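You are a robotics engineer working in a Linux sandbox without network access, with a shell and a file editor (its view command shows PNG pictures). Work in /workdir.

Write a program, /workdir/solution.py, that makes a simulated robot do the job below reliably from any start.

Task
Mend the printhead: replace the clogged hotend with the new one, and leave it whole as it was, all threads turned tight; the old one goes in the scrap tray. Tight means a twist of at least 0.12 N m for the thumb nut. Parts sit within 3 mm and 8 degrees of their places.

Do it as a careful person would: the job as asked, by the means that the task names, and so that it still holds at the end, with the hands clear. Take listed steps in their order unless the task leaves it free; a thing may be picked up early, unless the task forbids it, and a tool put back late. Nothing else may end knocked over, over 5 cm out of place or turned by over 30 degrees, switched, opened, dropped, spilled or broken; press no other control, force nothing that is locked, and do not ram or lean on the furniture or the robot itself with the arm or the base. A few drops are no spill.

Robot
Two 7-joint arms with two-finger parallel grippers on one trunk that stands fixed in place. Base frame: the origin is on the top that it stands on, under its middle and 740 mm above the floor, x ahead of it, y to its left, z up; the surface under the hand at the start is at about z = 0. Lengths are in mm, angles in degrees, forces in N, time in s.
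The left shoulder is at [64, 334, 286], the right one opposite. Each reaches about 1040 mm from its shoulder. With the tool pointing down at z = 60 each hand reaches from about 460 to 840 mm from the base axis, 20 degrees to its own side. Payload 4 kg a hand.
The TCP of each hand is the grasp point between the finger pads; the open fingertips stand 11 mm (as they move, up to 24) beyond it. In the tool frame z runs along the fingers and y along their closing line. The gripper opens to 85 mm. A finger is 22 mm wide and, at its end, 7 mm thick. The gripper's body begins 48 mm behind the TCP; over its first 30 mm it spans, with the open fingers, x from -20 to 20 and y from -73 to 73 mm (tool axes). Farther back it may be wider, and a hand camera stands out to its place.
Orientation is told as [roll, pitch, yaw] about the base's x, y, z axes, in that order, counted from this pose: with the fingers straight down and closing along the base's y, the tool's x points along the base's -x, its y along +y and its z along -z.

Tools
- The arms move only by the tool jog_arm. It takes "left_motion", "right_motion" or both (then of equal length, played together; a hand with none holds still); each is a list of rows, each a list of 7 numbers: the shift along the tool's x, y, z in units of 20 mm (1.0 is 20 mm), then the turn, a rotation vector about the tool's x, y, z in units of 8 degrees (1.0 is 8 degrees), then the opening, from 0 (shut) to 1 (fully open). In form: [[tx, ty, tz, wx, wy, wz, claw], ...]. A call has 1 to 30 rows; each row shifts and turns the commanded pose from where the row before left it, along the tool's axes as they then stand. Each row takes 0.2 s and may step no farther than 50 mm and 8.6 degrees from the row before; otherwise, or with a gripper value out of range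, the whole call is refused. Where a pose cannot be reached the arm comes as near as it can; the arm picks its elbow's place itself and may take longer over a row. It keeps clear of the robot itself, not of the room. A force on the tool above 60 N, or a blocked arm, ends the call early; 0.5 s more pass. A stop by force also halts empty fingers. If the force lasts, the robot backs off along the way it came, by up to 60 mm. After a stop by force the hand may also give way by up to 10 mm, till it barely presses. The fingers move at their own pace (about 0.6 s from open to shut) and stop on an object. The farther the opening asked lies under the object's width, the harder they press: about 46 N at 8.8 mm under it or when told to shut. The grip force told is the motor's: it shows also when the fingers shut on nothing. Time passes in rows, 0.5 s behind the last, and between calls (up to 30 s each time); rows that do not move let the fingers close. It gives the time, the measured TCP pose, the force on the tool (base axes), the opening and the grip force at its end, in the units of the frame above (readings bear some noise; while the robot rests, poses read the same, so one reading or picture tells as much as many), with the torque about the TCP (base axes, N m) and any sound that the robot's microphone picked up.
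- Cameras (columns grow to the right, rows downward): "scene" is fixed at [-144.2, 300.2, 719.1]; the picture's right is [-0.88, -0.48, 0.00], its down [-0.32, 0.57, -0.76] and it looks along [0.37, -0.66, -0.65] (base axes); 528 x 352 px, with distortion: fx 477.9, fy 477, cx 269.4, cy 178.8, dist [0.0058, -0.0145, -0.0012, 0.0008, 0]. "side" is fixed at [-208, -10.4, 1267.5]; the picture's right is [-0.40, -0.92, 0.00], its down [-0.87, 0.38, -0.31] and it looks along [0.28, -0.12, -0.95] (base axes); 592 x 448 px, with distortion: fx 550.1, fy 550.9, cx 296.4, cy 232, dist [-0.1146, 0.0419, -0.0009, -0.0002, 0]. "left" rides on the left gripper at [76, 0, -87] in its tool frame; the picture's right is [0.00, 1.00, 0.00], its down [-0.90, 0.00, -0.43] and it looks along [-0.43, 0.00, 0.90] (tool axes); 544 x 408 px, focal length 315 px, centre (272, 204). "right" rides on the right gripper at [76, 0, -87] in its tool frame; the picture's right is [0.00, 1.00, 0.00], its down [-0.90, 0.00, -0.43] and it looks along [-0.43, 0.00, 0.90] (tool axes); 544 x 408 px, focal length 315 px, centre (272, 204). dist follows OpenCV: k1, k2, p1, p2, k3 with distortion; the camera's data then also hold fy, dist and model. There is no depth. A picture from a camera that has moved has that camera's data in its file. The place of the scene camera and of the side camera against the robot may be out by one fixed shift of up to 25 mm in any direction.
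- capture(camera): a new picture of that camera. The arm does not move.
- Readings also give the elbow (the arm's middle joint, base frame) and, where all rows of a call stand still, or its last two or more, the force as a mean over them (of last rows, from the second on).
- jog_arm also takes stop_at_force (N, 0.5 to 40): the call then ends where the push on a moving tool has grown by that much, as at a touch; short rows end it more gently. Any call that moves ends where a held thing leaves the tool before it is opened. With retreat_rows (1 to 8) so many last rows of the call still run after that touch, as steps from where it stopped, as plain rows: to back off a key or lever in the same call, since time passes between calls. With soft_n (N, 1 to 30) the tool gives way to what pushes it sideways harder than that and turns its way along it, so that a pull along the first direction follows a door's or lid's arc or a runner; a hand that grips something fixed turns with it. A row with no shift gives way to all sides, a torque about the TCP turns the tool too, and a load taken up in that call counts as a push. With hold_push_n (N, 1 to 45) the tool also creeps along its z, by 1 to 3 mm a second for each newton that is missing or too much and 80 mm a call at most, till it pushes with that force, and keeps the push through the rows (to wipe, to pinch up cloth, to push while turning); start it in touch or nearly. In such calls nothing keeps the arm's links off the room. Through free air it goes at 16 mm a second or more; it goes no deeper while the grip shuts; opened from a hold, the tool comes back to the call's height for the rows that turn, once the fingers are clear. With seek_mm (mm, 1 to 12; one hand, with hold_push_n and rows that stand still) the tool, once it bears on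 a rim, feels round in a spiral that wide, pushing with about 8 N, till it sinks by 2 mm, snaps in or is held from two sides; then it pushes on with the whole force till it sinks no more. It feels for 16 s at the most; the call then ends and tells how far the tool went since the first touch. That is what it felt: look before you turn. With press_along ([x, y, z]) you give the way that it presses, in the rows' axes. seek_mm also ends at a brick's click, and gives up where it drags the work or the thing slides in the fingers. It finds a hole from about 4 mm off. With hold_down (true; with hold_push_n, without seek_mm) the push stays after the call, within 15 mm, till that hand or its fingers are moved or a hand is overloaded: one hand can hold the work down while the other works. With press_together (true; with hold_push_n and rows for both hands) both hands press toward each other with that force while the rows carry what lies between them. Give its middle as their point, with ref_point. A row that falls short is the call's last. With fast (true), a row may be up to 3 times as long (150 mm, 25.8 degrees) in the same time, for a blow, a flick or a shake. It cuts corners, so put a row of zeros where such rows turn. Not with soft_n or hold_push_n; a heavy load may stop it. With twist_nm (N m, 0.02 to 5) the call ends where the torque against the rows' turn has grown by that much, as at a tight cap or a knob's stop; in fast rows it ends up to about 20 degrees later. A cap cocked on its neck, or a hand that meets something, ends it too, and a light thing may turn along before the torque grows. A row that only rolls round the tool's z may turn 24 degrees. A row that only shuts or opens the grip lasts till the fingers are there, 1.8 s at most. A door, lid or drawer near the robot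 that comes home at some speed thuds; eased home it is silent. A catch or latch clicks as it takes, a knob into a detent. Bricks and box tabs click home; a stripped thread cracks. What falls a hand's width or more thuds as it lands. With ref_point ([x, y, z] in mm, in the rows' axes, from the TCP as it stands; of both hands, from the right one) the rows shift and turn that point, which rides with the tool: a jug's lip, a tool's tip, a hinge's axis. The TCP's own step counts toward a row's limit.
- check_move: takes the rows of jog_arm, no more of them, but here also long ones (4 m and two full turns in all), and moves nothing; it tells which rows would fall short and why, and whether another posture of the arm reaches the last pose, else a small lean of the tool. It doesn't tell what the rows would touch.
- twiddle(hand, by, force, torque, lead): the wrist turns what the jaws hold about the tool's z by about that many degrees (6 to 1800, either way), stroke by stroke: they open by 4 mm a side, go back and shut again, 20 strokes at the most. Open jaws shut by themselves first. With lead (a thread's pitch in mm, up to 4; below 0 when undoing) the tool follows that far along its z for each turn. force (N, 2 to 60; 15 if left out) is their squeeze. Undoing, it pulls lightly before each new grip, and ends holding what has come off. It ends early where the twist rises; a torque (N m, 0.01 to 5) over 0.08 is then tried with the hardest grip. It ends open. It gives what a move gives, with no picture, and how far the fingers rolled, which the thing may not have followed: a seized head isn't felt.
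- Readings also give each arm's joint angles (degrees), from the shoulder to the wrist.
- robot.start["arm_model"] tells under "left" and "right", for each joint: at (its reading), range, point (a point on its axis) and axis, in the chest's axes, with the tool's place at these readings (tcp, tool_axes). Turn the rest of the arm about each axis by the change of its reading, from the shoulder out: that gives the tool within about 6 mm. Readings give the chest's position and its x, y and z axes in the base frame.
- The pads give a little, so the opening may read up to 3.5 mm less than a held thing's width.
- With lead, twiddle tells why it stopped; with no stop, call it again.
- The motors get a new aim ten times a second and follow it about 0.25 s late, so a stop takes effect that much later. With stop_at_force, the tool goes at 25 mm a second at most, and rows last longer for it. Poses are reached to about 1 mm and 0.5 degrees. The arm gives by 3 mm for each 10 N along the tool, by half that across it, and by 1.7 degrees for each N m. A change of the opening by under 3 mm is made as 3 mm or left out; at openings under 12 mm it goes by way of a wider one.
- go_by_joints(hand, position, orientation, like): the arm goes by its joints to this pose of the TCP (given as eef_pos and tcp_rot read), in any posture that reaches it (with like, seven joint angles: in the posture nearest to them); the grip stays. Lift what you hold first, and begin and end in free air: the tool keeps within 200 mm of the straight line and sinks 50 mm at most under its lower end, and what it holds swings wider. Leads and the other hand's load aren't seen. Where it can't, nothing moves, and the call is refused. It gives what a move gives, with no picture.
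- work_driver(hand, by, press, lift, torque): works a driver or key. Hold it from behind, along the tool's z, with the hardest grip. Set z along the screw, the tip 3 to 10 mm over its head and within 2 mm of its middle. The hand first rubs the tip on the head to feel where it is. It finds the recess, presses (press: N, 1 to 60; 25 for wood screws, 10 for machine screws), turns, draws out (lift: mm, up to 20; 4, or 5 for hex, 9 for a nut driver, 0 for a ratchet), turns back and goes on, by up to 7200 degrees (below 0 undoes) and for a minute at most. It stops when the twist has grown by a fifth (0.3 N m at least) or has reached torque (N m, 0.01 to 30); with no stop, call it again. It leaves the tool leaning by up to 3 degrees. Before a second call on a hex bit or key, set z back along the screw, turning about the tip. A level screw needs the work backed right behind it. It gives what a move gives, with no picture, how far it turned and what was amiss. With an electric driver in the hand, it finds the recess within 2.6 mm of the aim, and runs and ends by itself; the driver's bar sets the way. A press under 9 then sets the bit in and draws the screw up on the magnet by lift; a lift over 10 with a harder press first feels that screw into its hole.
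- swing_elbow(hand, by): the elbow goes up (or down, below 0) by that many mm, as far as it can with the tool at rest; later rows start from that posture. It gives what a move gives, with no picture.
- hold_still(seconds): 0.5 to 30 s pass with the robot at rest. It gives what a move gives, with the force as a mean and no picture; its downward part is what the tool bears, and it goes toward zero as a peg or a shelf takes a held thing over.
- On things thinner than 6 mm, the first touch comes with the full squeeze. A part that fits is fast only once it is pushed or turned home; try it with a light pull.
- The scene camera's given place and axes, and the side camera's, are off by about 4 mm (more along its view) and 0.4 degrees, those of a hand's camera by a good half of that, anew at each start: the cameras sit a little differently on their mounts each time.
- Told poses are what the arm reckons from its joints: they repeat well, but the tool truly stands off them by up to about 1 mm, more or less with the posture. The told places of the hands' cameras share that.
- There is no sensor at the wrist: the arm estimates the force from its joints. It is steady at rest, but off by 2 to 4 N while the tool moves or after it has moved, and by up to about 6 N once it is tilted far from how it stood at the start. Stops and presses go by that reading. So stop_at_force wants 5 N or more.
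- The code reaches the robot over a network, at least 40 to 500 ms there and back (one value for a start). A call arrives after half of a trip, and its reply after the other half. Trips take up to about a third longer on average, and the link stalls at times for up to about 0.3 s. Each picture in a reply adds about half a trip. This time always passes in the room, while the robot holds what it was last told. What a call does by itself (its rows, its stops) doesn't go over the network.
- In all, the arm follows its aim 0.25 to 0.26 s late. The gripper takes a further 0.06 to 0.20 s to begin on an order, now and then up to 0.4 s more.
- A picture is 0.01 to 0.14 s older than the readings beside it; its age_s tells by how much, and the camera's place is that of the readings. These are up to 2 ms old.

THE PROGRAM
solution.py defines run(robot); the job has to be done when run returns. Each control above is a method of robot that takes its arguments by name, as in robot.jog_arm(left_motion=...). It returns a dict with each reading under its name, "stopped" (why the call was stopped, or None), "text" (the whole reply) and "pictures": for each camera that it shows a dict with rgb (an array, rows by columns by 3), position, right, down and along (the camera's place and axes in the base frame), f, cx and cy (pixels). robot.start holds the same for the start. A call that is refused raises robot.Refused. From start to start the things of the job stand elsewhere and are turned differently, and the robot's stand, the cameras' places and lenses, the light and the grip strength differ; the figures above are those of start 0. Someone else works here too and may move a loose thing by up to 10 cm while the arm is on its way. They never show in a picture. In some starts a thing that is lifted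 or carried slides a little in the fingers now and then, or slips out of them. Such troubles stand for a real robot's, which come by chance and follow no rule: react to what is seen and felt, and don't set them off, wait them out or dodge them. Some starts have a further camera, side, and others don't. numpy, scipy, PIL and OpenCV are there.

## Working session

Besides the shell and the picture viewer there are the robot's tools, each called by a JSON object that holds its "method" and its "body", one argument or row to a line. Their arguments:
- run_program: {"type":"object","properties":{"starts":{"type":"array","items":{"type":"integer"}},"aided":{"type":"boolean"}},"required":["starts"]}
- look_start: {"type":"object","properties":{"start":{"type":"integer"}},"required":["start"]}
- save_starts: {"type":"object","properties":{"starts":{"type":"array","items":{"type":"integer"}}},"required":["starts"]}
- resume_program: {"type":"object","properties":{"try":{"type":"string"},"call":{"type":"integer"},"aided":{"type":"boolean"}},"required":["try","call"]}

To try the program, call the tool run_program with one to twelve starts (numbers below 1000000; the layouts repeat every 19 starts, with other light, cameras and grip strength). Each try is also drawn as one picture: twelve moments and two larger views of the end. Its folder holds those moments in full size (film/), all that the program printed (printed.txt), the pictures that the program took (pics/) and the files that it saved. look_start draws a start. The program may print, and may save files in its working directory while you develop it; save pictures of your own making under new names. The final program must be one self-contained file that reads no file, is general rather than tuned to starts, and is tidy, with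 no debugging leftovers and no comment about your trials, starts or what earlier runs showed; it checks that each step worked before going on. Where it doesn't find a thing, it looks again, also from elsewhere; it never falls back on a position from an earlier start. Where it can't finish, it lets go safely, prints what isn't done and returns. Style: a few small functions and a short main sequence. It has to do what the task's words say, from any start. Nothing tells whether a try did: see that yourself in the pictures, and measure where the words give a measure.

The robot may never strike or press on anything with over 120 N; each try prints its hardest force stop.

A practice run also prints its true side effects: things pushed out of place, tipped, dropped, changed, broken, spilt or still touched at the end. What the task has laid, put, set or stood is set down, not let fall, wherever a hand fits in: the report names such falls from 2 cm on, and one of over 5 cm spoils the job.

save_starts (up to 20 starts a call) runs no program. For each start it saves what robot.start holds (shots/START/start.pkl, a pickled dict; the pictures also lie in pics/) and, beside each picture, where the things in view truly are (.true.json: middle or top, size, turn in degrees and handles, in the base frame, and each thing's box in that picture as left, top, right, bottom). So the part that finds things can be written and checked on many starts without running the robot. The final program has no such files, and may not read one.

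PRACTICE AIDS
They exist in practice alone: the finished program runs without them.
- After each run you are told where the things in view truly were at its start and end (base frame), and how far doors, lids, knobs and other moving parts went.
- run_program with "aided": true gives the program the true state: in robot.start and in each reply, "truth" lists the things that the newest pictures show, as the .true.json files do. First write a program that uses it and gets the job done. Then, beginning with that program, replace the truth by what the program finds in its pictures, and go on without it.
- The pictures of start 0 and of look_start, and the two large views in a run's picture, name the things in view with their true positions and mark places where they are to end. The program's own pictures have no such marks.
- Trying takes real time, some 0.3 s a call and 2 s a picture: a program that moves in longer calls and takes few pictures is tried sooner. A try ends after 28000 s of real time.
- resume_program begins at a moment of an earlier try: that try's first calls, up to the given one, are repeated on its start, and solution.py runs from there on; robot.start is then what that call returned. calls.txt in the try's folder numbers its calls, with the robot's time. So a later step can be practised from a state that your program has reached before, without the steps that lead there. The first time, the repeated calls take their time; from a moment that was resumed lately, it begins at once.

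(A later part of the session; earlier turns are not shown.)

```bash
cd /workdir && cat src/e_job.py
```

```text
# ---------------------------------------------------------------- the work

RIGHT_FOLDED = shift(-77, -650.5, 266.6) @ turn("xyz", (-1.9, 3.4, 9.9)) @ turn("y", 180)
RIGHT_FOLDED_JOINTS = (0, -25, 90, 110, 30, 70, -90)   # leaning back, out of the left arm's way
RIGHT_REST_JOINTS = (-90, 0, 0, 110, 0, 70, 0)
LEANS = (0, 8, -8, 15, -15, 22, -22, 30, -30, 38, -38)
SLANTED = shift(5, 0, -1.5) @ grasp(NUT, 0, -62)   # a fingertip's corner reaches down beside the nut


class Bench:
    """Knows where the things are and handles them, with one arm at a time; the left one where it can."""

    def __init__(self, robot):
        self.left = Arm(robot, "left", hub=(190, -80), rest=(250, 230, 390, 0),
                        lookouts=((240, -130, 330, 0), (120, -130, 330, 0), (310, 100, 330, 0)))
        self.right = Arm(robot, "right", hub=(225, -490), rest=(60, -580, 330, -90),
                         lookouts=((285, -420, 350, -20), (60, -580, 330, -90)))
        self.arm = self.right
        self.nuts = [Part(f"{side} thumb nut", NUT, shift(0, y, NUT_SEAT))
                     for side, y in (("left", STUD_Y), ("right", -STUD_Y))]
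        self.cover = Part("fan cover", COVER, flat(0, 0, COVER_SEAT, 90))
        self.clamp = Part("hotend clamp", CLAMP, flat(0, 0, CLAMP_SEAT, 90))
        self.old = Part("clogged hotend", OLD_HOTEND, shift(z=HOTEND_SEAT))
        self.new = Part("new hotend", NEW_HOTEND, shift(z=HOTEND_SEAT))
        self.tray = Part("scrap tray", TRAY)
        self.parts = [*self.nuts, self.cover, self.clamp, self.old, self.new, self.tray]
        self.head = self.bare = self.leaflet = None
        self.held = self.hold = None    # the part in the fingers, and the tool's pose in its frame

    def use(self, arm):
        if arm is not self.arm:
            self.arm.approach(self.arm.rest, FULL_OPEN)
            if arm is self.left:
                self.right.by_joints(RIGHT_FOLDED, RIGHT_FOLDED_JOINTS)
            else:
                self.right.by_joints(self.right.rest, RIGHT_REST_JOINTS)
            self.arm = arm

    # ---- finding things

    def survey(self, arm):
        self.use(arm)
        views = []
        for pose in arm.lookouts:
            arm.approach(pose, FULL_OPEN)
            views.append(arm.look())
        arm.camera_error = camera_error(views)
        return [View(view.picture, view.gap, arm.camera_error) for view in views]

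    def take_stock(self):
        """Lifts the hands clear of the leaflet, looks the table over and measures where the printhead is."""
        for arm in (self.left, self.right):
            arm.move(above(arm.aim, 320))
        for _ in range(2):
            views = self.survey(self.right) + self.survey(self.left)
            self.head = find_head(views)
            if self.head is not None:
                break
        else:
            raise Stuck("the printhead is not to be seen")
        self.bare = bare_table(views)
        self.leaflet = self.left.leaflet = self.right.leaflet = Leaflet(self.bare)
        close = [self.look_at(self.head @ shift(z=NUT_SEAT), yaw) for yaw in (0, -90)]
        self.head = refine(close, COVER, self.head @ self.cover.seat) @ inv(self.cover.seat)
        for part in (*self.nuts, self.cover, self.clamp, self.old):
            part.pose = self.head @ part.seat
        for part in (self.tray, self.new):
            if not self.spot(part, views):
                self.search(part)

    def look_at(self, pose, yaw=0, height=90):
        """A picture of a place from near by, the camera as close to the given side as is comfortable."""
        tools = [flat(*pose[:2, 3], max(TRAVEL_Z, pose[2, 3] + height), yaw + more) @ shift(x, y) @ DOWN
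                 for more in range(0, 360, 30) for x in (10, 50, 90) for y in (0, 40, -40)]
        extra = [abs(wrap(heading(tool) - yaw)) / 10 + apart(tool, pose)[0] / 10 for tool in tools]
        cost = self.strain(self.arm, np.array(tools), 60) + extra
        for index in np.argsort(cost)[:12]:
            if np.isfinite(cost[index]) and self.arm.route(tools[index], 60):
                self.arm.approach(tools[index], 60)
                return self.arm.look()
        raise Mishap("no place from which to look")

    def others(self, *parts):
        return [other for other in self.parts if other.pose is not None and other not in (*parts, self.held)]

    def ground(self, part):
        """The height at which the part would rest on each cell of the table; nan where it cannot lie."""
        height = np.where(distance_from(self.bare) < part.shape.size[1] / 2 + 30, 0, np.nan)
        below = [solid(self.head, *box) for box in HEAD_BOXES]
        below += [part_solid(other, TRAY_FLOOR if other is self.tray else None) for other in self.others(part)]
        for obstacle in below:
            frame, half, _ = obstacle
            top = half[2] - frame[2, 3]
            height = np.where(distance_to(obstacle, TABLE + (0, 0, top)) < 1, np.fmax(height, top), height)
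        return height

    def spot(self, part, views):
        """Takes the part's pose from the pictures; tells whether they show it."""
        alike = [other for other in self.others(part) if other.shape.faces[0].colour == part.shape.faces[0].colour]
        pose = sight([View(view.picture, view.gap, view.error, alike) for view in views], part.shape, self.ground(part))
        if pose is None:
            return False
        flipped = part.shape.symmetric and part.pose is not None and abs(wrap(heading(pose) - heading(part.pose))) > 90
        part.pose = pose @ turn("z", 180 * flipped)
        return True

    def search(self, part):
        """Looks for a part: around where it was, then from all lookouts."""
        views = []
        for yaw in () if part.pose is None else (0, -90):
            with suppress(Mishap):
                views.append(self.look_at(flat(*part.pose[:2, 3], 0, 0), yaw, height=190))
        for arm in (self.left, self.right):
            if self.spot(part, views):
                return
            views += self.survey(arm)
        if not self.spot(part, views):
            raise Stuck(f"the {part.name} is not to be seen")

    def confirm(self, part, view):
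        """Measures anew the pose of a part that should not have moved."""
        seen = follow(view, part.shape, part.pose)
        if seen is None or apart(seen, part.pose)[0] > 7:
            raise Mishap(f"the {part.name} is not where it should be")
        part.pose = seen

    # ---- choosing grasps and places

    def strain(self, arm, tools, opening, touching=()):
        """How awkward each tool pose is: near an obstacle, at the end of the reach or of the last joint's range."""
        balls = hand_balls(opening)
        centres = apply(tools, balls[:, :3])
        posts = [solid(shift(*a.base), (0, 0), (0, 0), (0, SHOULDER_Z), 66) for a in (self.left, self.right)]
        posts.append(solid(shift(*MAST), (0, 0), (0, 0), (0, 200), 50))
        things = [solid(self.head, *box) for box in HEAD_BOXES] + [part_solid(part) for part in self.others(*touching)]
        cost = self.leaflet.rise(tools, opening, margin=10) / 2
        for obstacles, wanted, least in ((posts, 3, -12), (things, 3, -5)):
            room = np.min([distance_to(obstacle, centres) - balls[:, 3] for obstacle in obstacles], axis=(0, 2))
            cost = cost + np.where(room < least, np.inf, 2 * np.maximum(0, wanted - room))
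        reach = norm(centres[:, -1] - [*arm.base, SHOULDER_Z], axis=1)
        spare = np.minimum(reach - WRIST_RANGE[0], WRIST_RANGE[1] - reach)
        spin = np.abs([arm.polar(tool)[5] for tool in tools])
        return cost + np.where(spare < 0, np.inf, 2 * np.maximum(0, 25 - spare)) + np.maximum(0, spin - 135) / 2

    def free_places(self, part):
        """Poses on bare table near the printhead, in reach of the left arm; for a hotend, of both arms."""
        spread = np.hypot(*part.shape.size[:2]) / 2
        limits = [distance_from(~self.bare) - max(32, spread + 6), self.leaflet.distance - spread - 30,
                  TABLE[..., 0] - 25, norm(TABLE[..., :2] - MAST, axis=-1) - 150]
        for obstacle in [solid(self.head, *HEAD_BOXES[0])] + [part_solid(other) for other in self.others(part)]:
            limits.append(distance_to(obstacle, TABLE) - spread - 14)
        for arm in (self.left, self.right):
            radius = norm(TABLE[..., :2] - arm.base, axis=-1)
            limits += [radius - 232, 680 - radius] if arm is self.left or not part.shape.symmetric else [radius - 185]
        room = np.min(limits, axis=0)
        merit = np.where(room < 0, -np.inf, 10 * np.minimum(room, 18) - norm(TABLE - self.head[:3, 3], axis=-1))
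        places = []
        for rank in range(6):
            if np.isinf(merit.max()):
                break
            spot = TABLE[np.unravel_index(merit.argmax(), merit.shape)]
            places += [(8 * rank + abs(more) / 30, flat(*spot, heading(part.pose) + more))
                       for more in range(-180, 180, 30 if part.shape.round else 90)]
            merit[norm(TABLE - spot, axis=-1) < 50] = -np.inf
        return places

    def tray_places(self, part):
        return [(abs(x) / 4, self.tray.pose @ flat(x, 0, TRAY_FLOOR, yaw) @ shift(12))
                for x in (0, 18, -18) for yaw in range(0, 360, 45)]

    def seat_places(self, part):
        if part.shape.round:
            return [(0, self.head @ part.seat @ flat(0, 0, NUT_TRAVEL, yaw)) for yaw in range(0, 360, 20)]
        return [(0, self.head @ part.seat)]

    def ranked_places(self, arm, part, hold, places):
        """(cost, place) for the places that suit this hold, the best first."""
        if not places:
            return []
        tools = np.array([place @ hold for _, place in places])
        costs = self.strain(arm, tools, part.shape.opening, (part, self.tray)) + [cost for cost, _ in places]
        return [(costs[i], places[i][1]) for i in np.argsort(costs) if np.isfinite(costs[i])]

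    def ranked_grasps(self, arm, part, places, rough):
        """(cost, grasp, hold, place), the best first. A rough grasp comes askew and shifts the part into the hold."""
        shape, options = part.shape, []
        askew = [(0, 0)]
        if rough:
            askew = list(itertools.product((0,) if shape.round else (0, 20, -20, 35, -35), (0, 10, -10, 18, -18)))
        for yaw, pitch in itertools.product(range(0, 360, 30 if shape.round else 180), LEANS if rough else LEANS[:7]):
            hold = grasp(shape, yaw, pitch)
            for end_cost, place in self.ranked_places(arm, part, hold, places)[:1]:
                grasps = np.array([grasp(shape, yaw + skew, pitch, roll) for skew, roll in askew])
                costs = self.strain(arm, part.pose @ grasps, shape.opening, (part,)) + end_cost + abs(pitch)
                for cost, one, (skew, roll) in zip(costs, grasps, askew):
                    failures = sum(np.allclose(one, failed) for failed in part.tried)
                    options.append((cost + abs(skew) + 3 * abs(roll) + 12 * failures, one, hold, place))
        return sorted((option for option in options if np.isfinite(option[0])), key=lambda option: option[0])

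    def choose_grasp(self, part, places, arms, rough=False):
        """A grasp that serves both the part's pose and one of the places, or None. Changes arms where that helps."""
        ranked = [(arm, self.ranked_grasps(arm, part, places(part), rough)) for arm in arms]
        ranked = [(options[0][0] + 30 * (arm is self.right), arm, options) for arm, options in ranked if options]
        for _, arm, options in sorted(ranked, key=lambda entry: entry[0]):
            self.use(arm)
            for _, one, hold, place in options[:30 if rough else 8]:
                if all(arm.route(tool, part.shape.opening + 4) for tool in (part.pose @ one, place @ hold)):
                    return one, hold
        return None

    # ---- picking and placing

    def has(self, part):
        return abs(self.arm.gap - part.shape.size[1]) < 3

    def check_grip(self, part):
        if not self.has(part):
            raise Mishap(f"the {part.name} is not in the fingers")

    def close_on(self, part, tool):
        if not self.arm.come_down(tool):
            raise Mishap(f"the fingers met something beside the {part.name}")
        self.arm.set_fingers(0)

    def pick(self, part, one, hold):
        arm = self.arm
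        arm.approach(part.pose @ one, part.shape.opening)
        view = arm.look()
        self.confirm(part, view)
        part.tried.append(one)
        goal = part.pose @ one
        arm.move(above(goal))
        self.close_on(part, goal)
        if part.shape is NUT and arm.gap > 8 and not (self.has(part) and shows_hole(view, part.pose)):
            self.lay_flat(part)
            raise Mishap(f"the {part.name} lay on its side")
        self.check_grip(part)
        across, _, along = (inv(goal) @ arm.tcp)[:3, 3]
        self.lift(part, hold @ shift(across, 0, along))
        part.tried.clear()

    def lift(self, part, hold):
        self.held, self.hold = part, hold
        start = self.arm.aim
        for force in (8, 14):
            left = self.arm.feel_to(above(start), force)
            self.check_grip(part)
            if left < 4 or self.arm.tcp[2, 3] > start[2, 3] + 35:
                return self.arm.get_clear()
        self.arm.feel_to(start)
        self.held = None
        raise Mishap(f"the {part.name} does not come free")

    def put(self, places, fitted=False):
        """Sets the held part down at the best of the places; a fitted one is felt onto its studs or into its pocket."""
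        arm, part = self.arm, self.held
        options = self.ranked_places(arm, part, self.hold, places(part))[:16]
        place = next((place for _, place in options if arm.route(place @ self.hold, part.shape.opening)), None)
        if place is None:
            raise Mishap(f"no place suits this hold on the {part.name}")
        under = [self.tray] if places == self.tray_places else []
        arm.approach(place @ self.hold)
        arm.trim()
        for thing in under:
            self.confirm(thing, arm.look())
        self.set_down(place @ self.hold, fitted)
        arm.set_fingers(part.shape.opening)
        self.held, part.pose = None, place
        arm.get_clear()
        view = arm.look()
        for thing in [part] + under:
            self.confirm(thing, view)
        if fitted and not self.is_seated(part):
            raise Mishap(f"the {part.name} did not stay in its seat")

    def set_down(self, goal, fitted):
        arm, part = self.arm, self.held
        for _ in range(3):
            self.check_grip(part)
            arm.feel_to(shift(z=-4) @ goal)
            if fitted and self.has(part) and arm.tcp[2, 3] > goal[2, 3] + 1.5:
                arm.play([arm.aim] * 3, hold_push_n=8, seek_mm=3)
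            if self.has(part) and arm.tcp[2, 3] < goal[2, 3] + (part.shape.slack if fitted else 9):
                return
        self.bare &= norm(TABLE[..., :2] - goal[:2, 3], axis=-1) > 20
        raise Mishap(f"the {part.name} does not go down into its place")

    def is_seated(self, part):
        """Whether the part was last seen in its pocket or on its studs."""
        off = inv(self.head @ part.seat) @ part.pose
        return norm(off[:2, 3]) < 6 if part.shape.round else norm(off[:2, 3]) < 3 and abs(heading(off)) < 5

    def back_off(self):
        """Rises from the work and lays down what is held: on the table, or else where it came from."""
        arm, part = self.arm, self.held
        if part is not None and not self.has(part):
            self.held, part.pose = None, arm.tcp @ inv(self.hold)
        if self.held is None and not arm.opening:
            arm.set_fingers(min(FULL_OPEN, max(arm.gap + 12, NUT.opening)))
        arm.get_clear()
        if self.held is not None:
            with suppress(Mishap):
                self.put(self.free_places)
        if self.held is not None:
            self.put(lambda held: [(0, held.pose)], fitted=self.is_seated(part))

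    def recover(self, part):
        self.back_off()
        self.search(part)
        if part is self.old:
            self.search(self.tray)

    def bring(self, part, places, fitted=False):
        """Takes the part to one of the places, by way of the table where no single grasp serves both ends."""
        troubled = False
        for _ in range(10):
            try:
                if troubled:
                    self.recover(part)
                    troubled = False
                    if places == self.free_places and part.pose[2, 3] < 1:
                        return
                if self.held is None and part.shape is NUT and self.is_seated(part):
                    self.unscrew(part)
                elif self.held is None:
                    both = (self.left, self.right)
                    direct = self.choose_grasp(part, places, both[:1] if fitted else both)
                    choice = direct or self.choose_grasp(part, self.free_places, both, rough=not self.is_seated(part))
                    if choice is None:
                        raise Stuck(f"the {part.name} is out of reach")
                    self.pick(part, *choice)
                    if not direct and places != self.free_places:
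                        self.put(self.free_places)
                        continue
                return self.put(places, fitted)
            except Mishap as why:
                print(f"trying again: {why}")
                troubled = True
        raise Stuck(f"the {part.name} could not be brought to its place")

    # ---- the thumb nuts

    def reach_for(self, nut):
        """Opens the fingers round the nut. Gives the tool's poses over the longest comfortable stroke, anticlockwise."""
        self.use(self.left)
        arm, stud, options = self.arm, self.head @ nut.seat, []
        for pitch in LEANS[:7]:
            step = 7.5 if pitch else 22.5
            tools = np.array([stud @ grasp(NUT, yaw, pitch) for yaw in np.arange(0, 720, step)])
            costs = self.strain(arm, tools, NUT.opening, self.parts)
            for stroke, first in itertools.product((270, 180, 135, 90, 67.5, 45), range(len(tools) // 2)):
                span = slice(first, first + round(stroke / step) + 1)
                effort = (5 + 0.4 * stroke / step) * 360 / stroke
                options.append((effort + abs(pitch) / 2 + costs[span].max(), list(tools[span])))
        reachable = {}
        for cost, sweep in sorted(options, key=lambda option: option[0])[:150]:
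            middle = sweep[len(sweep) // 2]
            for pose in (middle, sweep[0], sweep[-1]):
                key = pose.round(2).tobytes()
                if key not in reachable:
                    reachable[key] = np.isfinite(cost) and arm.route(pose, NUT.opening) is not None
                if not reachable[key]:
                    break
            else:
                arm.approach(middle, NUT.opening)
                self.confirm(nut, arm.look())
                if not arm.come_down(middle):
                    raise Mishap(f"the fingers met something beside the {nut.name}")
                return sweep
        raise Stuck(f"no room to turn the {nut.name}")

    def grip_anew(self, nut, sweep):
        """Goes back to the sweep's beginning with open fingers and grips the nut there."""
        arm = self.arm
        arm.set_fingers(NUT.opening)
        here = nearest(sweep, arm.aim)
        if not arm.play([sweep[here]] + sweep[here::-1] + sweep[:1]):
            raise Mishap(f"the hand met something beside the {nut.name}")
        arm.trim()
        arm.set_fingers(0)
        self.check_grip(nut)

    def stroke(self, nut, sweep, limit):
        """Turns the gripped nut along the sweep; tells how far."""
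        self.arm.play(sweep, twist_nm=limit)
        self.check_grip(nut)
        return max(15.0, nearest(sweep, self.arm.aim) * apart(*sweep[:2])[1])

    def comes_up(self, by):
        """Pulls lightly on the gripped nut."""
        start = self.arm.tcp[2, 3]
        self.arm.feel_to(shift(z=by) @ self.arm.aim, force=6)
        return self.arm.tcp[2, 3] > start + 3.5

    def unscrew(self, nut):
        """Turns the nut off its thread and lifts it from the stud."""
        sweep, turned = self.reach_for(nut), 0.0
        while turned < 12 * 360:
            risen = [shift(z=min(NUT_TRAVEL, PITCH * turned / 360)) @ pose for pose in sweep]
            self.grip_anew(nut, risen)
            if self.comes_up(by=12):
                nut.pose = self.head @ nut.seat @ shift(z=NUT_TRAVEL)
                return self.lift(nut, inv(nut.pose) @ risen[0])
            turned += self.stroke(nut, risen, limit=0.8)
        raise Stuck(f"the {nut.name} does not come off")

    def start_thread(self, nut, sweep):
        """Turns the nut until it no longer comes up. One that never catches lies upside down."""
        for _ in range(6):
            self.grip_anew(nut, sweep)
            nut.turned = self.stroke(nut, [shift(z=-1) @ pose for pose in sweep], limit=0.4)
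            self.grip_anew(nut, sweep)
            if not self.comes_up(by=7):
                return
            nut.turned = 0.0
            self.arm.feel_to(sweep[0])
        self.back_off()
        self.turn_over(nut)
        raise Mishap(f"the {nut.name} did not catch its thread")

    def lay_flat(self, nut):
        """Takes a nut that lies on its side across its rim, and lets it go tipped far enough to settle on a face."""
        arm, opening = self.arm, 46
        frame = flat(*nut.pose[:3, 3], heading(arm.aim) + (0 if self.has(nut) else 90))
        tool = min((frame @ grasp(NUT, yaw) for yaw in (0, 180)), key=lambda tool: abs(arm.polar(tool)[5]))
        arm.set_fingers(NUT.opening)
        arm.approach(tool, opening)
        self.close_on(nut, tool)
        self.check_grip(nut)
        self.lift(nut, grasp(NUT, 0, -55))
        self.put(self.free_places)

    def turn_over(self, nut):
        """Picks the nut from the table with the hand leaning far one way, and lets it go leaning the other way."""
        frames = [place for _, place in self.ranked_places(self.left, nut, SLANTED, self.free_places(nut))[:16]]
        frame = next((frame for frame in frames if self.left.route(frame @ SLANTED, NUT.opening)), None)
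        if frame is None:
            raise Stuck(f"no room to turn the {nut.name} over")
        self.bring(nut, lambda _: [(0, frame @ turn("z", yaw)) for yaw in range(0, 360, 30)])
        self.pick(nut, turn("z", heading(frame) - heading(nut.pose)) @ SLANTED, grasp(NUT, 0, 45))
        self.put(self.free_places)

    def felt_twist(self, nut, sweep):
        """Creeps on until the twist rises. What the reading then drops by as the fingers open is what the nut bore."""
        arm, axis = self.arm, self.head @ nut.seat
        self.grip_anew(nut, sweep)
        slack = arm.twist
        for _ in range(11):
            arm.play([axis @ turn("z", -4) @ inv(axis) @ arm.aim])
            if arm.twist - slack > 1.5 * TIGHT:
                borne = arm.twist
                arm.set_fingers(NUT.opening)
                return borne - arm.twist
        return 0.0

    def run_down(self, nut, tighten):
        """Turns the nut to just short of its seat or, to tighten it, on until it bears the twist that is asked for."""
        sweep = self.reach_for(nut)[::-1]
        if not nut.turned:
            self.start_thread(nut, sweep)
        pressed = [shift(z=-0.5) @ pose for pose in sweep]
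        goal = 360 * (NUT_TRAVEL / PITCH - (0 if tighten else 0.5))
        for _ in range(12):
            while nut.turned < goal:
                self.grip_anew(nut, sweep)
                nut.turned += self.stroke(nut, pressed, limit=0.4)
            if not tighten or self.felt_twist(nut, sweep) >= TIGHT:
                self.arm.set_fingers(NUT.opening)
                self.arm.get_clear()
                nut.pose = self.head @ nut.seat
                return
            goal = nut.turned + 120
        raise Stuck(f"the {nut.name} does not get tight")

    def screw_down(self, nut, tighten):
        for attempt in range(8):
            try:
                if attempt:
                    self.recover(nut)
                if not self.is_seated(nut):
                    nut.turned = 0.0
                    self.bring(nut, self.seat_places, fitted=True)
                return self.run_down(nut, tighten)
            except Mishap as why:
                print(f"trying again: {why}")
        raise Stuck(f"the {nut.name} could not be screwed down")

    def stand_clear(self):
        self.use(self.left)
        self.left.approach(self.left.rest, FULL_OPEN)

    def let_go(self):
        """Leaves a job that cannot be finished, with nothing in the hand and nothing dropped."""
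        with suppress(Mishap):
            self.back_off()
        if self.held is not None:
            self.arm.feel_to(shift(z=-self.arm.aim[2, 3]) @ self.arm.aim)
            self.arm.set_fingers(self.held.shape.opening)
        with suppress(Mishap):
            self.stand_clear()


def steps(bench):
    first, second = bench.nuts
    yield "find the parts", bench.take_stock
    for part in (first, second, bench.cover, bench.clamp):
        yield f"take off the {part.name}", partial(bench.bring, part, bench.free_places)
    yield "put the clogged hotend in the scrap tray", partial(bench.bring, bench.old, bench.tray_places)
    for part in (bench.new, bench.clamp, bench.cover, first, second):
        yield f"put on the {part.name}", partial(bench.bring, part, bench.seat_places, fitted=True)
    yield f"run down the {first.name}", partial(bench.screw_down, first, tighten=False)
    for nut in (second, first, second):
        yield f"tighten the {nut.name}", partial(bench.screw_down, nut, tighten=True)
    yield "stand clear", bench.stand_clear


def run(robot):
    bench = Bench(robot)
    to_do = list(steps(bench))
    try:
        while to_do:
            to_do[0][1]()
            to_do.pop(0)
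    except (Stuck, Mishap, robot.Refused) as why:
        print(f"Stopped: {why}. Not done: {'; '.join(name for name, _ in to_do)}.")
        with suppress(robot.Refused):
            bench.let_go()
```

```bash
cd /workdir && cat src/c_vision.py
```

```text
# ---------------------------------------------------------------- pictures

CAMERA = shift(76, 0, -87) @ turn("y", -25.5) @ turn("z", 90)   # in the tool frame: x right, y down, z along the view
CELL = 4
TABLE = np.dstack(np.meshgrid(np.arange(-140.0, 580, CELL), np.arange(-740.0, 420, CELL), 0.0))
LIKE_ENOUGH = 0.5


def ramp(value, zero, one):
    return np.clip((value - zero) / (one - zero), 0, 1)


def blurred(image, sigma):
    return cv2.GaussianBlur(image, (0, 0), sigma)


def sample(image, pixels):
    """The image between its pixels; 0 beyond its border."""
    count = pixels.size // 2
    rows = np.resize(pixels.astype(np.float32), (count // 1024 + 1, 1024, 2))
    values = cv2.remap(image, rows, None, cv2.INTER_LINEAR)
    return values.reshape(-1, *image.shape[2:])[:count].reshape(pixels.shape[:-1] + image.shape[2:])


def climb(merit, start, step=1.0):
    """Where a function has its nearby maximum."""
    simplex = start + step * np.eye(len(start) + 1, len(start))
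    return minimize(lambda x: -merit(x), start, method="Nelder-Mead", options=dict(initial_simplex=simplex, xatol=0.03)).x


class View:
    """One picture of a hand's camera, with the fingers and the ignored parts blanked out."""

    def __init__(self, picture, gap, error, ignored=()):
        self.picture, self.gap, self.error, self.ignored = picture, gap, error, ignored
        self.rgb = picture["rgb"].astype(np.float32)
        told = shift(*picture["position"])
        told[:3, :3] = Rotation.from_matrix([picture[axis] for axis in ("right", "down", "along")]).as_matrix().T
        self.camera = told @ inv(CAMERA) @ shift(*error) @ CAMERA

    def pixels(self, points, camera=None):
        camera = self.camera if camera is None else camera
        local = (points - camera[:3, 3]) @ camera[:3, :3]
        scale = self.picture["f"] / np.maximum(local[..., 2:], 1)
        return local[..., :2] * scale + [self.picture["cx"] - 0.5, self.picture["cy"] - 0.5]

    def at(self, image, points):
        return sample(image, self.pixels(points))

    @cached_property
    def clear(self):
        mask = np.ones(self.rgb.shape[:2], np.float32)
        half, tip = self.gap / 2, fingertip(self.gap)
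        finger = np.array([(12, half - 2, tip + 1), (-12, half - 2, tip + 1), (12, half + 12, tip), (-20, half - 4, -40),
                           (20, half + 36, tip - 45), (20, 85, -70), (20, half - 4, -60), (-20, 85, -70)])
        blanks = [self.pixels(finger * [1, side, 1], shift(*self.error) @ CAMERA) for side in (1, -1)]
        blanks += [self.pixels(apply(part.pose, self.silhouette(part.shape, part.pose, 3))) for part in self.ignored]
        for corners in blanks:
            cv2.fillConvexPoly(mask, cv2.convexHull(corners.astype(np.int32)), 0)
        mask[-30:] = 0
        return mask

    def silhouette(self, shape, pose, grown=0.0):
        """The corners of a part's outline in this picture, in the part's frame."""
        body = np.vstack([shape.faces[0].rim(grown, z) for z in (0, shape.size[2])])
        return body[cv2.convexHull(self.pixels(apply(pose, body)).astype(np.float32), returnPoints=False)[:, 0]]

    @cached_property
    def colours(self):
        """How much each pixel is of each colour, from 0 to 1."""
        red, green, blue = blurred(self.rgb, 0.9).transpose(2, 0, 1) + 8
        warmth, yellowness, light = np.log(red / green), np.log(green / blue), (red + green + blue) / 3
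        neutral = ramp(abs(warmth + 0.04), 0.22, 0.13) * ramp(abs(yellowness + 0.04), 0.34, 0.22)
        grain = blurred(abs(np.log(light / blurred(light, 2))), 2.5)
        warm = (warmth > 0.05) & (yellowness > 0.2) & (light > 60)
        wood_warmth, wood_yellowness, wood_light = (np.median(one[warm]) for one in (warmth, yellowness, light))
        gleaming = ramp(green, 210, 230) * ramp(yellowness, 0.1, 0.2) * ramp(warmth, 0.16, 0.1)
        colours = dict(
            teal=ramp(warmth, -0.18, -0.4),
            red=ramp(warmth, 0.42, 0.7) * ramp(yellowness, 0.55, 0.4),
            yellow=np.maximum(ramp(yellowness - wood_yellowness, 0.13, 0.27) * ramp(warmth, 0.75, 0.6), gleaming),
            black=neutral * ramp(light, 105, 70),
            silver=neutral * ramp(light, 50, 70),
            finned=neutral * ramp(grain, 0.02, 0.045) * ramp(cv2.morphologyEx(light, cv2.MORPH_CLOSE, np.ones((5, 5))), 50, 70),
            burnt=np.maximum(ramp(light, 100, 75), ramp(warmth, 0.38, 0.5)),
            wood=((abs(warmth - wood_warmth) < 0.17) & (light > 0.4 * wood_light)
                  & (yellowness > wood_yellowness / 2) & (yellowness < wood_yellowness + 0.3)))
        return {name: (share * self.clear).astype(np.float32) for name, share in colours.items()}

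    @cached_property
    def tones(self):
        return blurred(np.sqrt(self.rgb + 8), 0.8)


def camera_error(views):
    """How far the camera sits off its nominal place on the hand, from where it shows the fully open fingers."""
    half, tip = views[0].gap / 2, fingertip(FULL_OPEN)
    edges = np.array([  # two ends and a point on the darker side
        ((-11, 0, -7), (-11, 0, -34), (0, 0, -11)), ((-6, 0, 0), (6, 0, 0), (0, 0, -11)),
        ((11, 1.45, -5), (11, 1.45, -35), (0, 0, -11)), ((11, 6.6, -12), (11, 6.6, -35), (11, 20, -11)),
        ((11, 1.5, -3.55), (11, 6, -3.55), (11, 3, -11)), ((11, 2, -37.3), (11, 6, -37.3), (11, 3, -61))]) + (0, half, tip)
    edges = np.concatenate([edges, edges * (1, -1, 1)])
    grey = np.sqrt(np.mean([view.rgb.mean(axis=2) for view in views], axis=0))
    coarse, fine = (np.dstack(np.gradient(blurred(grey, sigma))[::-1]) for sigma in (2.5, 1.0))

    def contrast(error, slope):
        a, b, dark = views[0].pixels(edges, shift(*error) @ CAMERA).transpose(1, 0, 2)
        across = (b - a)[:, ::-1] * (1, -1) / norm(b - a, axis=1, keepdims=True)
        across *= np.sign(((a - dark) * across).sum(axis=1, keepdims=True))
        return (sample(slope, np.linspace(a, b, 20)) * across).sum() / 20

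    tries = np.array(list(itertools.product(range(-6, 7, 2), range(-6, 7, 2), range(-8, 9, 2))), float)
    error = max(tries, key=lambda error: contrast(error, coarse))
    for slope in (coarse, fine):
        error = climb(lambda error: contrast(error, slope), error)
    return error


def wide(cells, size):
    """Those of the table's cells that make up patches at least this wide."""
    return cv2.morphologyEx(cells.astype(np.uint8), cv2.MORPH_OPEN, np.ones((size // CELL | 1,) * 2)) > 0


def distance_from(cells):
    return cv2.distanceTransform((~cells).astype(np.uint8), cv2.DIST_L2, 5) * CELL


def bare_table(views):
    """Which cells of the table are bare, each judged by the nearest view."""
    bare = np.array([view.at(view.colours["wood"], TABLE) > 0.6 for view in views])
    distance = [norm(TABLE - view.camera[:3, 3], axis=-1) + 1e4 * (view.at(view.clear, TABLE) < 1) for view in views]
    chosen = np.take_along_axis(bare, np.argmin(distance, axis=0)[None], axis=0)[0] & (np.min(distance, axis=0) < 1e4)
    return wide(cv2.medianBlur(chosen.astype(np.uint8), 3), 36)


class Leaflet:
    """The tall card that leans back behind the work. What the pictures do not show is taken for part of it."""

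    def __init__(self, bare):
        cells = wide(~bare, 160)
        self.distance = distance_from(cells) - distance_from(~cells)

    def rise(self, tools, opening, margin):
        """How far each tool pose has to rise for the hand to pass it by the margin."""
        balls = hand_balls(opening)
        centres, radii = apply(tools, balls[:, :3]), balls[:, 3] + margin
        distance = sample(self.distance, (centres[..., :2] - TABLE[0, 0, :2]) / CELL)
        needed = np.minimum(radii / np.cos(LEAFLET_SLOPE) - distance * np.tan(LEAFLET_SLOPE), LEAFLET_TOP + radii)
        return np.maximum(needed - centres[..., 2], 0).max(axis=1)


# ---------------------------------------------------------------- finding a part in pictures

def likeness(view, shape, poses):
    """For each pose: how well the part's faces show their colours, and how little of its colour lies around it."""
    def share(image, points):
        pixels = view.pixels(apply(poses, points))
        return sample(image, pixels).sum(axis=-1) / np.maximum(sample(view.clear, pixels).sum(axis=-1), 0.6 * len(points))

    faces = [share(view.colours[face.colour], face.spots()) for face in shape.faces]
    top = shape.faces[0]
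    rims = (top.rim(7, z)[::round(top.length / 7)] for z in (0, top.z))
    beside = np.minimum(*(view.at(view.colours[top.colour], apply(poses, rim)) for rim in rims))
    return np.prod(faces, axis=0) ** (1 / len(faces)) - beside.mean(axis=-1)


def edge_points(view, shape, pose):
    """Points on the part's visible edges, in its frame, and the direction across each edge in the picture."""
    corners = view.silhouette(shape, pose)
    loops = [spaced(np.vstack([corners, corners[:1]]))] + [face.rim() for face in shape.faces + shape.holes]
    pixels = [view.pixels(apply(pose, loop)) for loop in loops]
    along = np.vstack([np.roll(loop, -1, axis=0) - np.roll(loop, 1, axis=0) for loop in pixels])
    points, across = np.vstack(loops), along[:, ::-1] * (1, -1) / (norm(along, axis=1, keepdims=True) + 1e-9)
    seen = view.at(view.clear, apply(pose, points)) > 0.99
    return points[seen], across[seen]


def around(pose, shape, reach):
    """Poses like this one: shifted by up to the reach, and turned by up to twice as many degrees."""
    yaws = [0] if shape.round else np.linspace(-2 * reach, 2 * reach, 13)
    poses = np.tile([pose @ turn("z", yaw) for yaw in yaws], ((2 * reach + 1) ** 2, 1, 1, 1))
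    poses[..., :2, 3] += np.array(list(itertools.product(range(-reach, reach + 1), repeat=2)))[:, None]
    return poses.reshape(-1, 4, 4)


def refine(views, shape, pose):
    """Shifts and turns the pose until the part's edges lie on those in the pictures."""
    def contrast(poses):
        total = 0.0
        for view, points, across in edges:
            pixels = view.pixels(apply(poses, points))
            tone, colour = (sample(image, pixels + width * across) - sample(image, pixels - width * across)
                            for image in (view.tones, view.colours[shape.faces[0].colour]))
            total += (np.log1p(2 * norm(tone, axis=-1)) + abs(colour) / 2).sum(axis=-1)
        return total

    def moved(change):
        return pose @ flat(*change[:2], 0, 0 if shape.round else change[2])

    for width, reach in ((2.0, 6), (1.0, 0)):
        edges = [(view, *edge_points(view, shape, pose)) for view in views]
        poses = around(pose, shape, reach)
        pose = poses[contrast(poses).argmax()]
        pose = moved(climb(lambda change: contrast(moved(change)), np.zeros(2 if shape.round else 3), step=0.7))
    return pose


def follow(view, shape, pose):
    """The pose of a part that lies about there, or None."""
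    poses = around(pose, shape, 8)
    scores = likeness(view, shape, poses)
    if scores.max() < LIKE_ENOUGH:
        return None
    tied = poses[scores > scores.max() - 0.03].mean(axis=0)
    return refine([view], shape, flat(*tied[:3, 3], heading(tied)))


def sightings(view, shape, ground):
    """Poses of what looks like such a part. The ground gives its height on each cell of the table, or nan."""
    top = shape.faces[0]
    places = TABLE + np.nan_to_num(ground)[..., None] * (0, 0, 1)
    coloured = view.at(view.colours[top.colour], places + (0, 0, top.z))
    inner, outer = (cv2.blur(coloured, (round(size / CELL) | 1,) * 2) for size in (top.width, 1.5 * top.length))
    merit = np.where((inner > 0.25) & np.isfinite(ground), inner - outer, 0)
    places = places.reshape(-1, 3)[np.argsort(-merit, axis=None)[:np.clip((merit > 0.05).sum(), 1, 600)]]
    yaws = [0] if shape.round else range(0, 180 if shape.symmetric else 360, 12)
    poses = np.tile([turn("z", yaw) for yaw in yaws], (len(places), 1, 1))
    poses[:, :3, 3] = np.repeat(places, len(yaws), axis=0)
    scores, found = likeness(view, shape, poses), []
    while len(found) < 4 and scores.max() > LIKE_ENOUGH - 0.15:
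        best = poses[scores.argmax()]
        found.append(follow(view, shape, best))
        scores[norm(poses[:, :3, 3] - best[:3, 3], axis=1) < top.width] = 0
    return [pose for pose in found if pose is not None]


def sight(views, shape, ground):
    """The pose on which the pictures agree best, or None."""
    poses = [pose for view in views for pose in sightings(view, shape, ground)]
    if not poses:
        return None
    scores = np.array([likeness(view, shape, np.array(poses)) for view in views])
    best = (np.maximum(scores, 0) ** 2).sum(axis=0).argmax()
    showing = [view for view, score in zip(views, scores[:, best]) if score > LIKE_ENOUGH]
    return refine(showing, shape, poses[best]) if showing else None


def shows_hole(view, pose):
    """Whether a nut has its dark hole on top, which it has not when it lies on its side."""
    hole, ring = (np.median(view.at(view.rgb.mean(axis=2), apply(pose, Face(2 * r, 2 * r, NUT.size[2], r).rim())))
                  for r in (1.3, 5))
    return hole < 0.6 * ring


def find_head(views):
    """The printhead's pose: the fan cover gives its place, the extruder hides the wood on one side of it."""
    cover = sight(views, COVER, np.full(TABLE.shape[:2], COVER_SEAT))
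    if cover is None:
        return None
    extruder = Face(36, 36, 80, 3, x=70).spots()
    return min((flat(*cover[:2, 3], 0, heading(cover) + yaw) for yaw in (90, -90)),
               key=lambda head: sum(view.at(view.colours["wood"], apply(head, extruder)).sum() for view in views))
```

```bash
cd /workdir && cat dev/fliptest.py dev/aid.py dev/mk.sh dev/lg.sh dev/ed.py dev/g2.py; ls runs | tail -30
```

```text
def flips(bench, nut):
    for k in range(9):
        try:
            bench.turn_over(nut)
        except Mishap as why:
            print("mishap", why); bench.recover(nut)
        t = [x for x in STATE['truth'] if x['name'] == 'thumb nut' and x['centre'][2] < 30]
        print("flip", k, [(x['centre'], x['tilt']) for x in t])
def steps(bench):
    nut = bench.nuts[1]
    yield "find", bench.take_stock
    yield "flip", partial(flips, bench, nut)
    yield "screw", partial(bench.screw_down, nut, tighten=True)


# ================= development wrapper =================
import pickle, functools, traceback
np.set_printoptions(precision=1, suppress=True, linewidth=200)
LOG = open('log.txt', 'w'); STATE = dict(n=0, t=0, truth=[])
def log(*a): print('%6.1f' % STATE['t'], *a, file=LOG, flush=True)
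NAMES = {NUT: 'thumb nut', COVER: 'fan cover', CLAMP: 'hotend clamp', NEW_HOTEND: 'new hotend', OLD_HOTEND: 'clogged hotend', TRAY: 'scrap tray'}
def true_poses(truth, shape):
    out = []
    for t in truth:
        if t['name'] == NAMES[shape]:
            c = t['centre']; hot = 'hotend' in t['name'] and 'clamp' not in t['name']
            p = flat(c[0], c[1], t['foot_top_z'][0], t['yaw'] + 90 * hot) @ shift(12 * hot)
            out.append((p, t['tilt']))
    return out
def P(p): return None if p is None else '(%.1f %.1f %.1f y%.1f t%.0f)' % (*p[:3, 3], heading(p), np.degrees(np.arccos(min(1, abs(p[2, 2])))))
def brief(truth): return ' '.join('%s%s/%d/%d' % (t['name'].split()[-1][:5] if 'hotend' not in t['name'] or 'clamp' in t['name'] else t['name'][:3], [int(v) for v in t['centre']], t['yaw'], t['tilt']) for t in truth if t['name'] in NAMES.values())
class Spy:
    def __init__(s, r): s.r = r; s.start = r.start; s.Refused = r.Refused
    def __getattr__(s, name):
        def call(**k):
            try: o = getattr(s.r, name)(**k)
            except s.r.Refused as e: log('  REFUSED', name, str(e)[:200]); raise
            STATE['t'] = o.get('time_s', STATE['t']); STATE['truth'] = o.get('truth') or STATE['truth']
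            side = 'right' if 'right_motion' in k or 'right' in (k.get('hand'), k.get('camera')) else 'left'
            if name == 'check_move':
                if 'every row' not in o['text']: log('    chk', o['text'][o['text'].find('('):][:90])
            elif name != 'capture':
                opts = {a: b for a, b in k.items() if 'motion' not in a and a not in ('position', 'orientation', 'like')}
                log('    ', name[:3], side[0], len(k.get(side + '_motion', [])), opts or '', o[side + '_eef_pos'], o[side + '_tcp_rot'], 'g', o[side + '_finger_gap'], o[side + '_grip_force'], 'F', o[side + '_force'], 'T', o[side + '_ft_torque'][2], 'q', [int(v) for v in o[side + '_joint angles']], (o['stopped'] or '')[:110], {a: b for a, b in o.items() if 'sound' in a or 'hear' in a} or '')
            else:
                STATE['n'] += 1; pic = o['pictures'][side]; pic['truth'] = o.get('truth', []); pic['n'] = STATE['n']
                log('   pic', STATE['n'], brief(pic['truth']))
            return o
        return call
_look = Arm.look
def look(self):
    v = _look(self); b = STATE['bench']
    pickle.dump(dict(picture=v.picture, tcp=self.tcp, gap=v.gap, error=v.error, side=self.side, held=b.held and b.held.name, hold=b.hold, head=b.head, poses={p.name: p.pose for p in b.parts}), open('v%03d.pkl' % v.picture['n'], 'wb'))
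    return v
Arm.look = look
def traced(cls, name):
    f = getattr(cls, name)
    def g(self, *a, **k):
        log('>', name, *[getattr(x, 'name', getattr(x, '__name__', getattr(x, 'side', P(x) if isinstance(x, np.ndarray) else ''))) for x in a], k or '')
        try: r = f(self, *a, **k)
        except (Mishap, Stuck) as e: log('<', name, '!!', e, '|', brief(STATE['truth'])); raise
        if isinstance(r, (float, bool, np.floating, np.bool_)): log('<', name, r, '|', brief([t for t in STATE['truth'] if 'nut' in t['name']]) if name in ('felt_twist', 'stroke') else '')
        return r
    setattr(cls, name, g)
for _n in 'take_stock search pick put set_down recover back_off let_go bring reach_for unscrew felt_twist screw_down run_down start_thread stroke turn_over lay_flat'.split(): traced(Bench, _n)
_confirm = Bench.confirm
def vs_truth(part, truth):
    c = [p for p, tilt in true_poses(truth, part.shape)]
    if not c or part.pose is None: return ''
    e = inv(min(c, key=lambda p: apart(p, part.pose)[0])) @ part.pose
    return 'err %s %.1f' % (e[:3, 3], 0 if part.shape.round else (heading(e) + 90) % 180 - 90)
def confirm(self, part, view):
    before = part.pose
    try: _confirm(self, part, view)
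    except Mishap: log('  confirm FAILED', part.name, P(before), 'seen', P(follow(view, part.shape, before)), 'like %.2f' % likeness(view, part.shape, before)); raise
    log('  confirm', part.name, P(part.pose), 'moved %.1f' % apart(before, part.pose)[0], 'like %.2f' % likeness(view, part.shape, part.pose), vs_truth(part, view.picture['truth']))
Bench.confirm = confirm
_spot = Bench.spot
def spot(self, part, views):
    r = _spot(self, part, views)
    log('  spot', part.name, r, P(part.pose), len(views), vs_truth(part, [t for v in views for t in v.picture['truth']]), 'head', P(self.head)); return r
Bench.spot = spot
_run = run
_init = Bench.__init__
def init(self, robot): _init(self, robot); STATE['bench'] = self
Bench.__init__ = init
def run(robot):
    try: _run(Spy(robot))
    except Exception: log(traceback.format_exc()); print(traceback.format_exc()[-600:])
cd /workdir; cat src/*.py > dev/sol.py
case $1 in truth) cat dev/sol.py dev/aid.py dev/truthsee.py;; spy) cat dev/sol.py dev/aid.py;; *) cat dev/sol.py;; esac > solution.py
python -m pyflakes solution.py 2>/dev/null | head; python -c "import solution" && rm -f log.txt
# lg.sh RUN : condensed log
grep -v chk /workdir/runs/$1/log.txt | sed -E 's/(new|clamp|cover|clo|tray)\[[^ ]* [^ ]* [^ ]*//g; s/nut\[[0-9]+, -?[0-9]+, 72\][^ ]*//g; s/ +/ /g; s/\{.stop_at_force.: /{/; s/stopped in row ([0-9]+) \(left hand\)/STOP/' | cut -c1-170
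def sub(p,a,b):
    p='/workdir/'+p; s=open(p).read(); assert s.count(a)==1,(p,s.count(a),a); open(p,'w').write(s.replace(a,b))
def cut(p,a,b,new):
    p='/workdir/'+p; s=open(p).read(); i=s.index(a); j=s.index(b,i) if b else len(s); open(p,'w').write(s[:i]+new+s[j:])
import re,glob,pickle,numpy as np,sys,json
from scipy.spatial.transform import Rotation as R
st=pickle.load(open(glob.glob('/workdir/shots/*/start.pkl')[0],'rb'))
m=st['arm_model']['left']; 
def elbow(q):
    p=np.array(m['point'][3],float)
    for j in (2,1,0):
        a=np.array(m['axis'][j]); o=np.array(m['point'][j]); p=o+R.from_rotvec(a*(q[j]-m['at'][j]),degrees=True).apply(p-o)
    return p+[0,0,286]
for f in sorted(glob.glob('/workdir/runs/%s*/log.txt'%sys.argv[1])):
    Q=[(float(l.split()[0]),eval(re.search(r' q (\[.*?\])',l).group(1)),'blocked' in l) for l in open(f) if ' jog l' in l]
    E=np.array([elbow(q) for _,q,_ in Q]); i=E[:,2].argmin()
    b=[e.round().tolist() for e,x in zip(E,Q) if x[2]]
    print(f.split('/')[-2],'lowest',E[i].round(),'t',Q[i][0],Q[i][1],'pct',np.percentile(E[:,2],[1,10]).round(),b[:1],b[-1:])
014_start45
014_start46
014_start47
014_start50
014_start51
014_start53
014_start55
015_start57
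015_start61
015_start72
016_start58
016_start59
016_start60
016_start62
016_start63
016_start64
016_start68
016_start69
016_start71
016_start74
016_start80
016_start91
017_start58
017_start69
017_start71
017_start91
018_start58
018_start69
018_start71
018_start91
```

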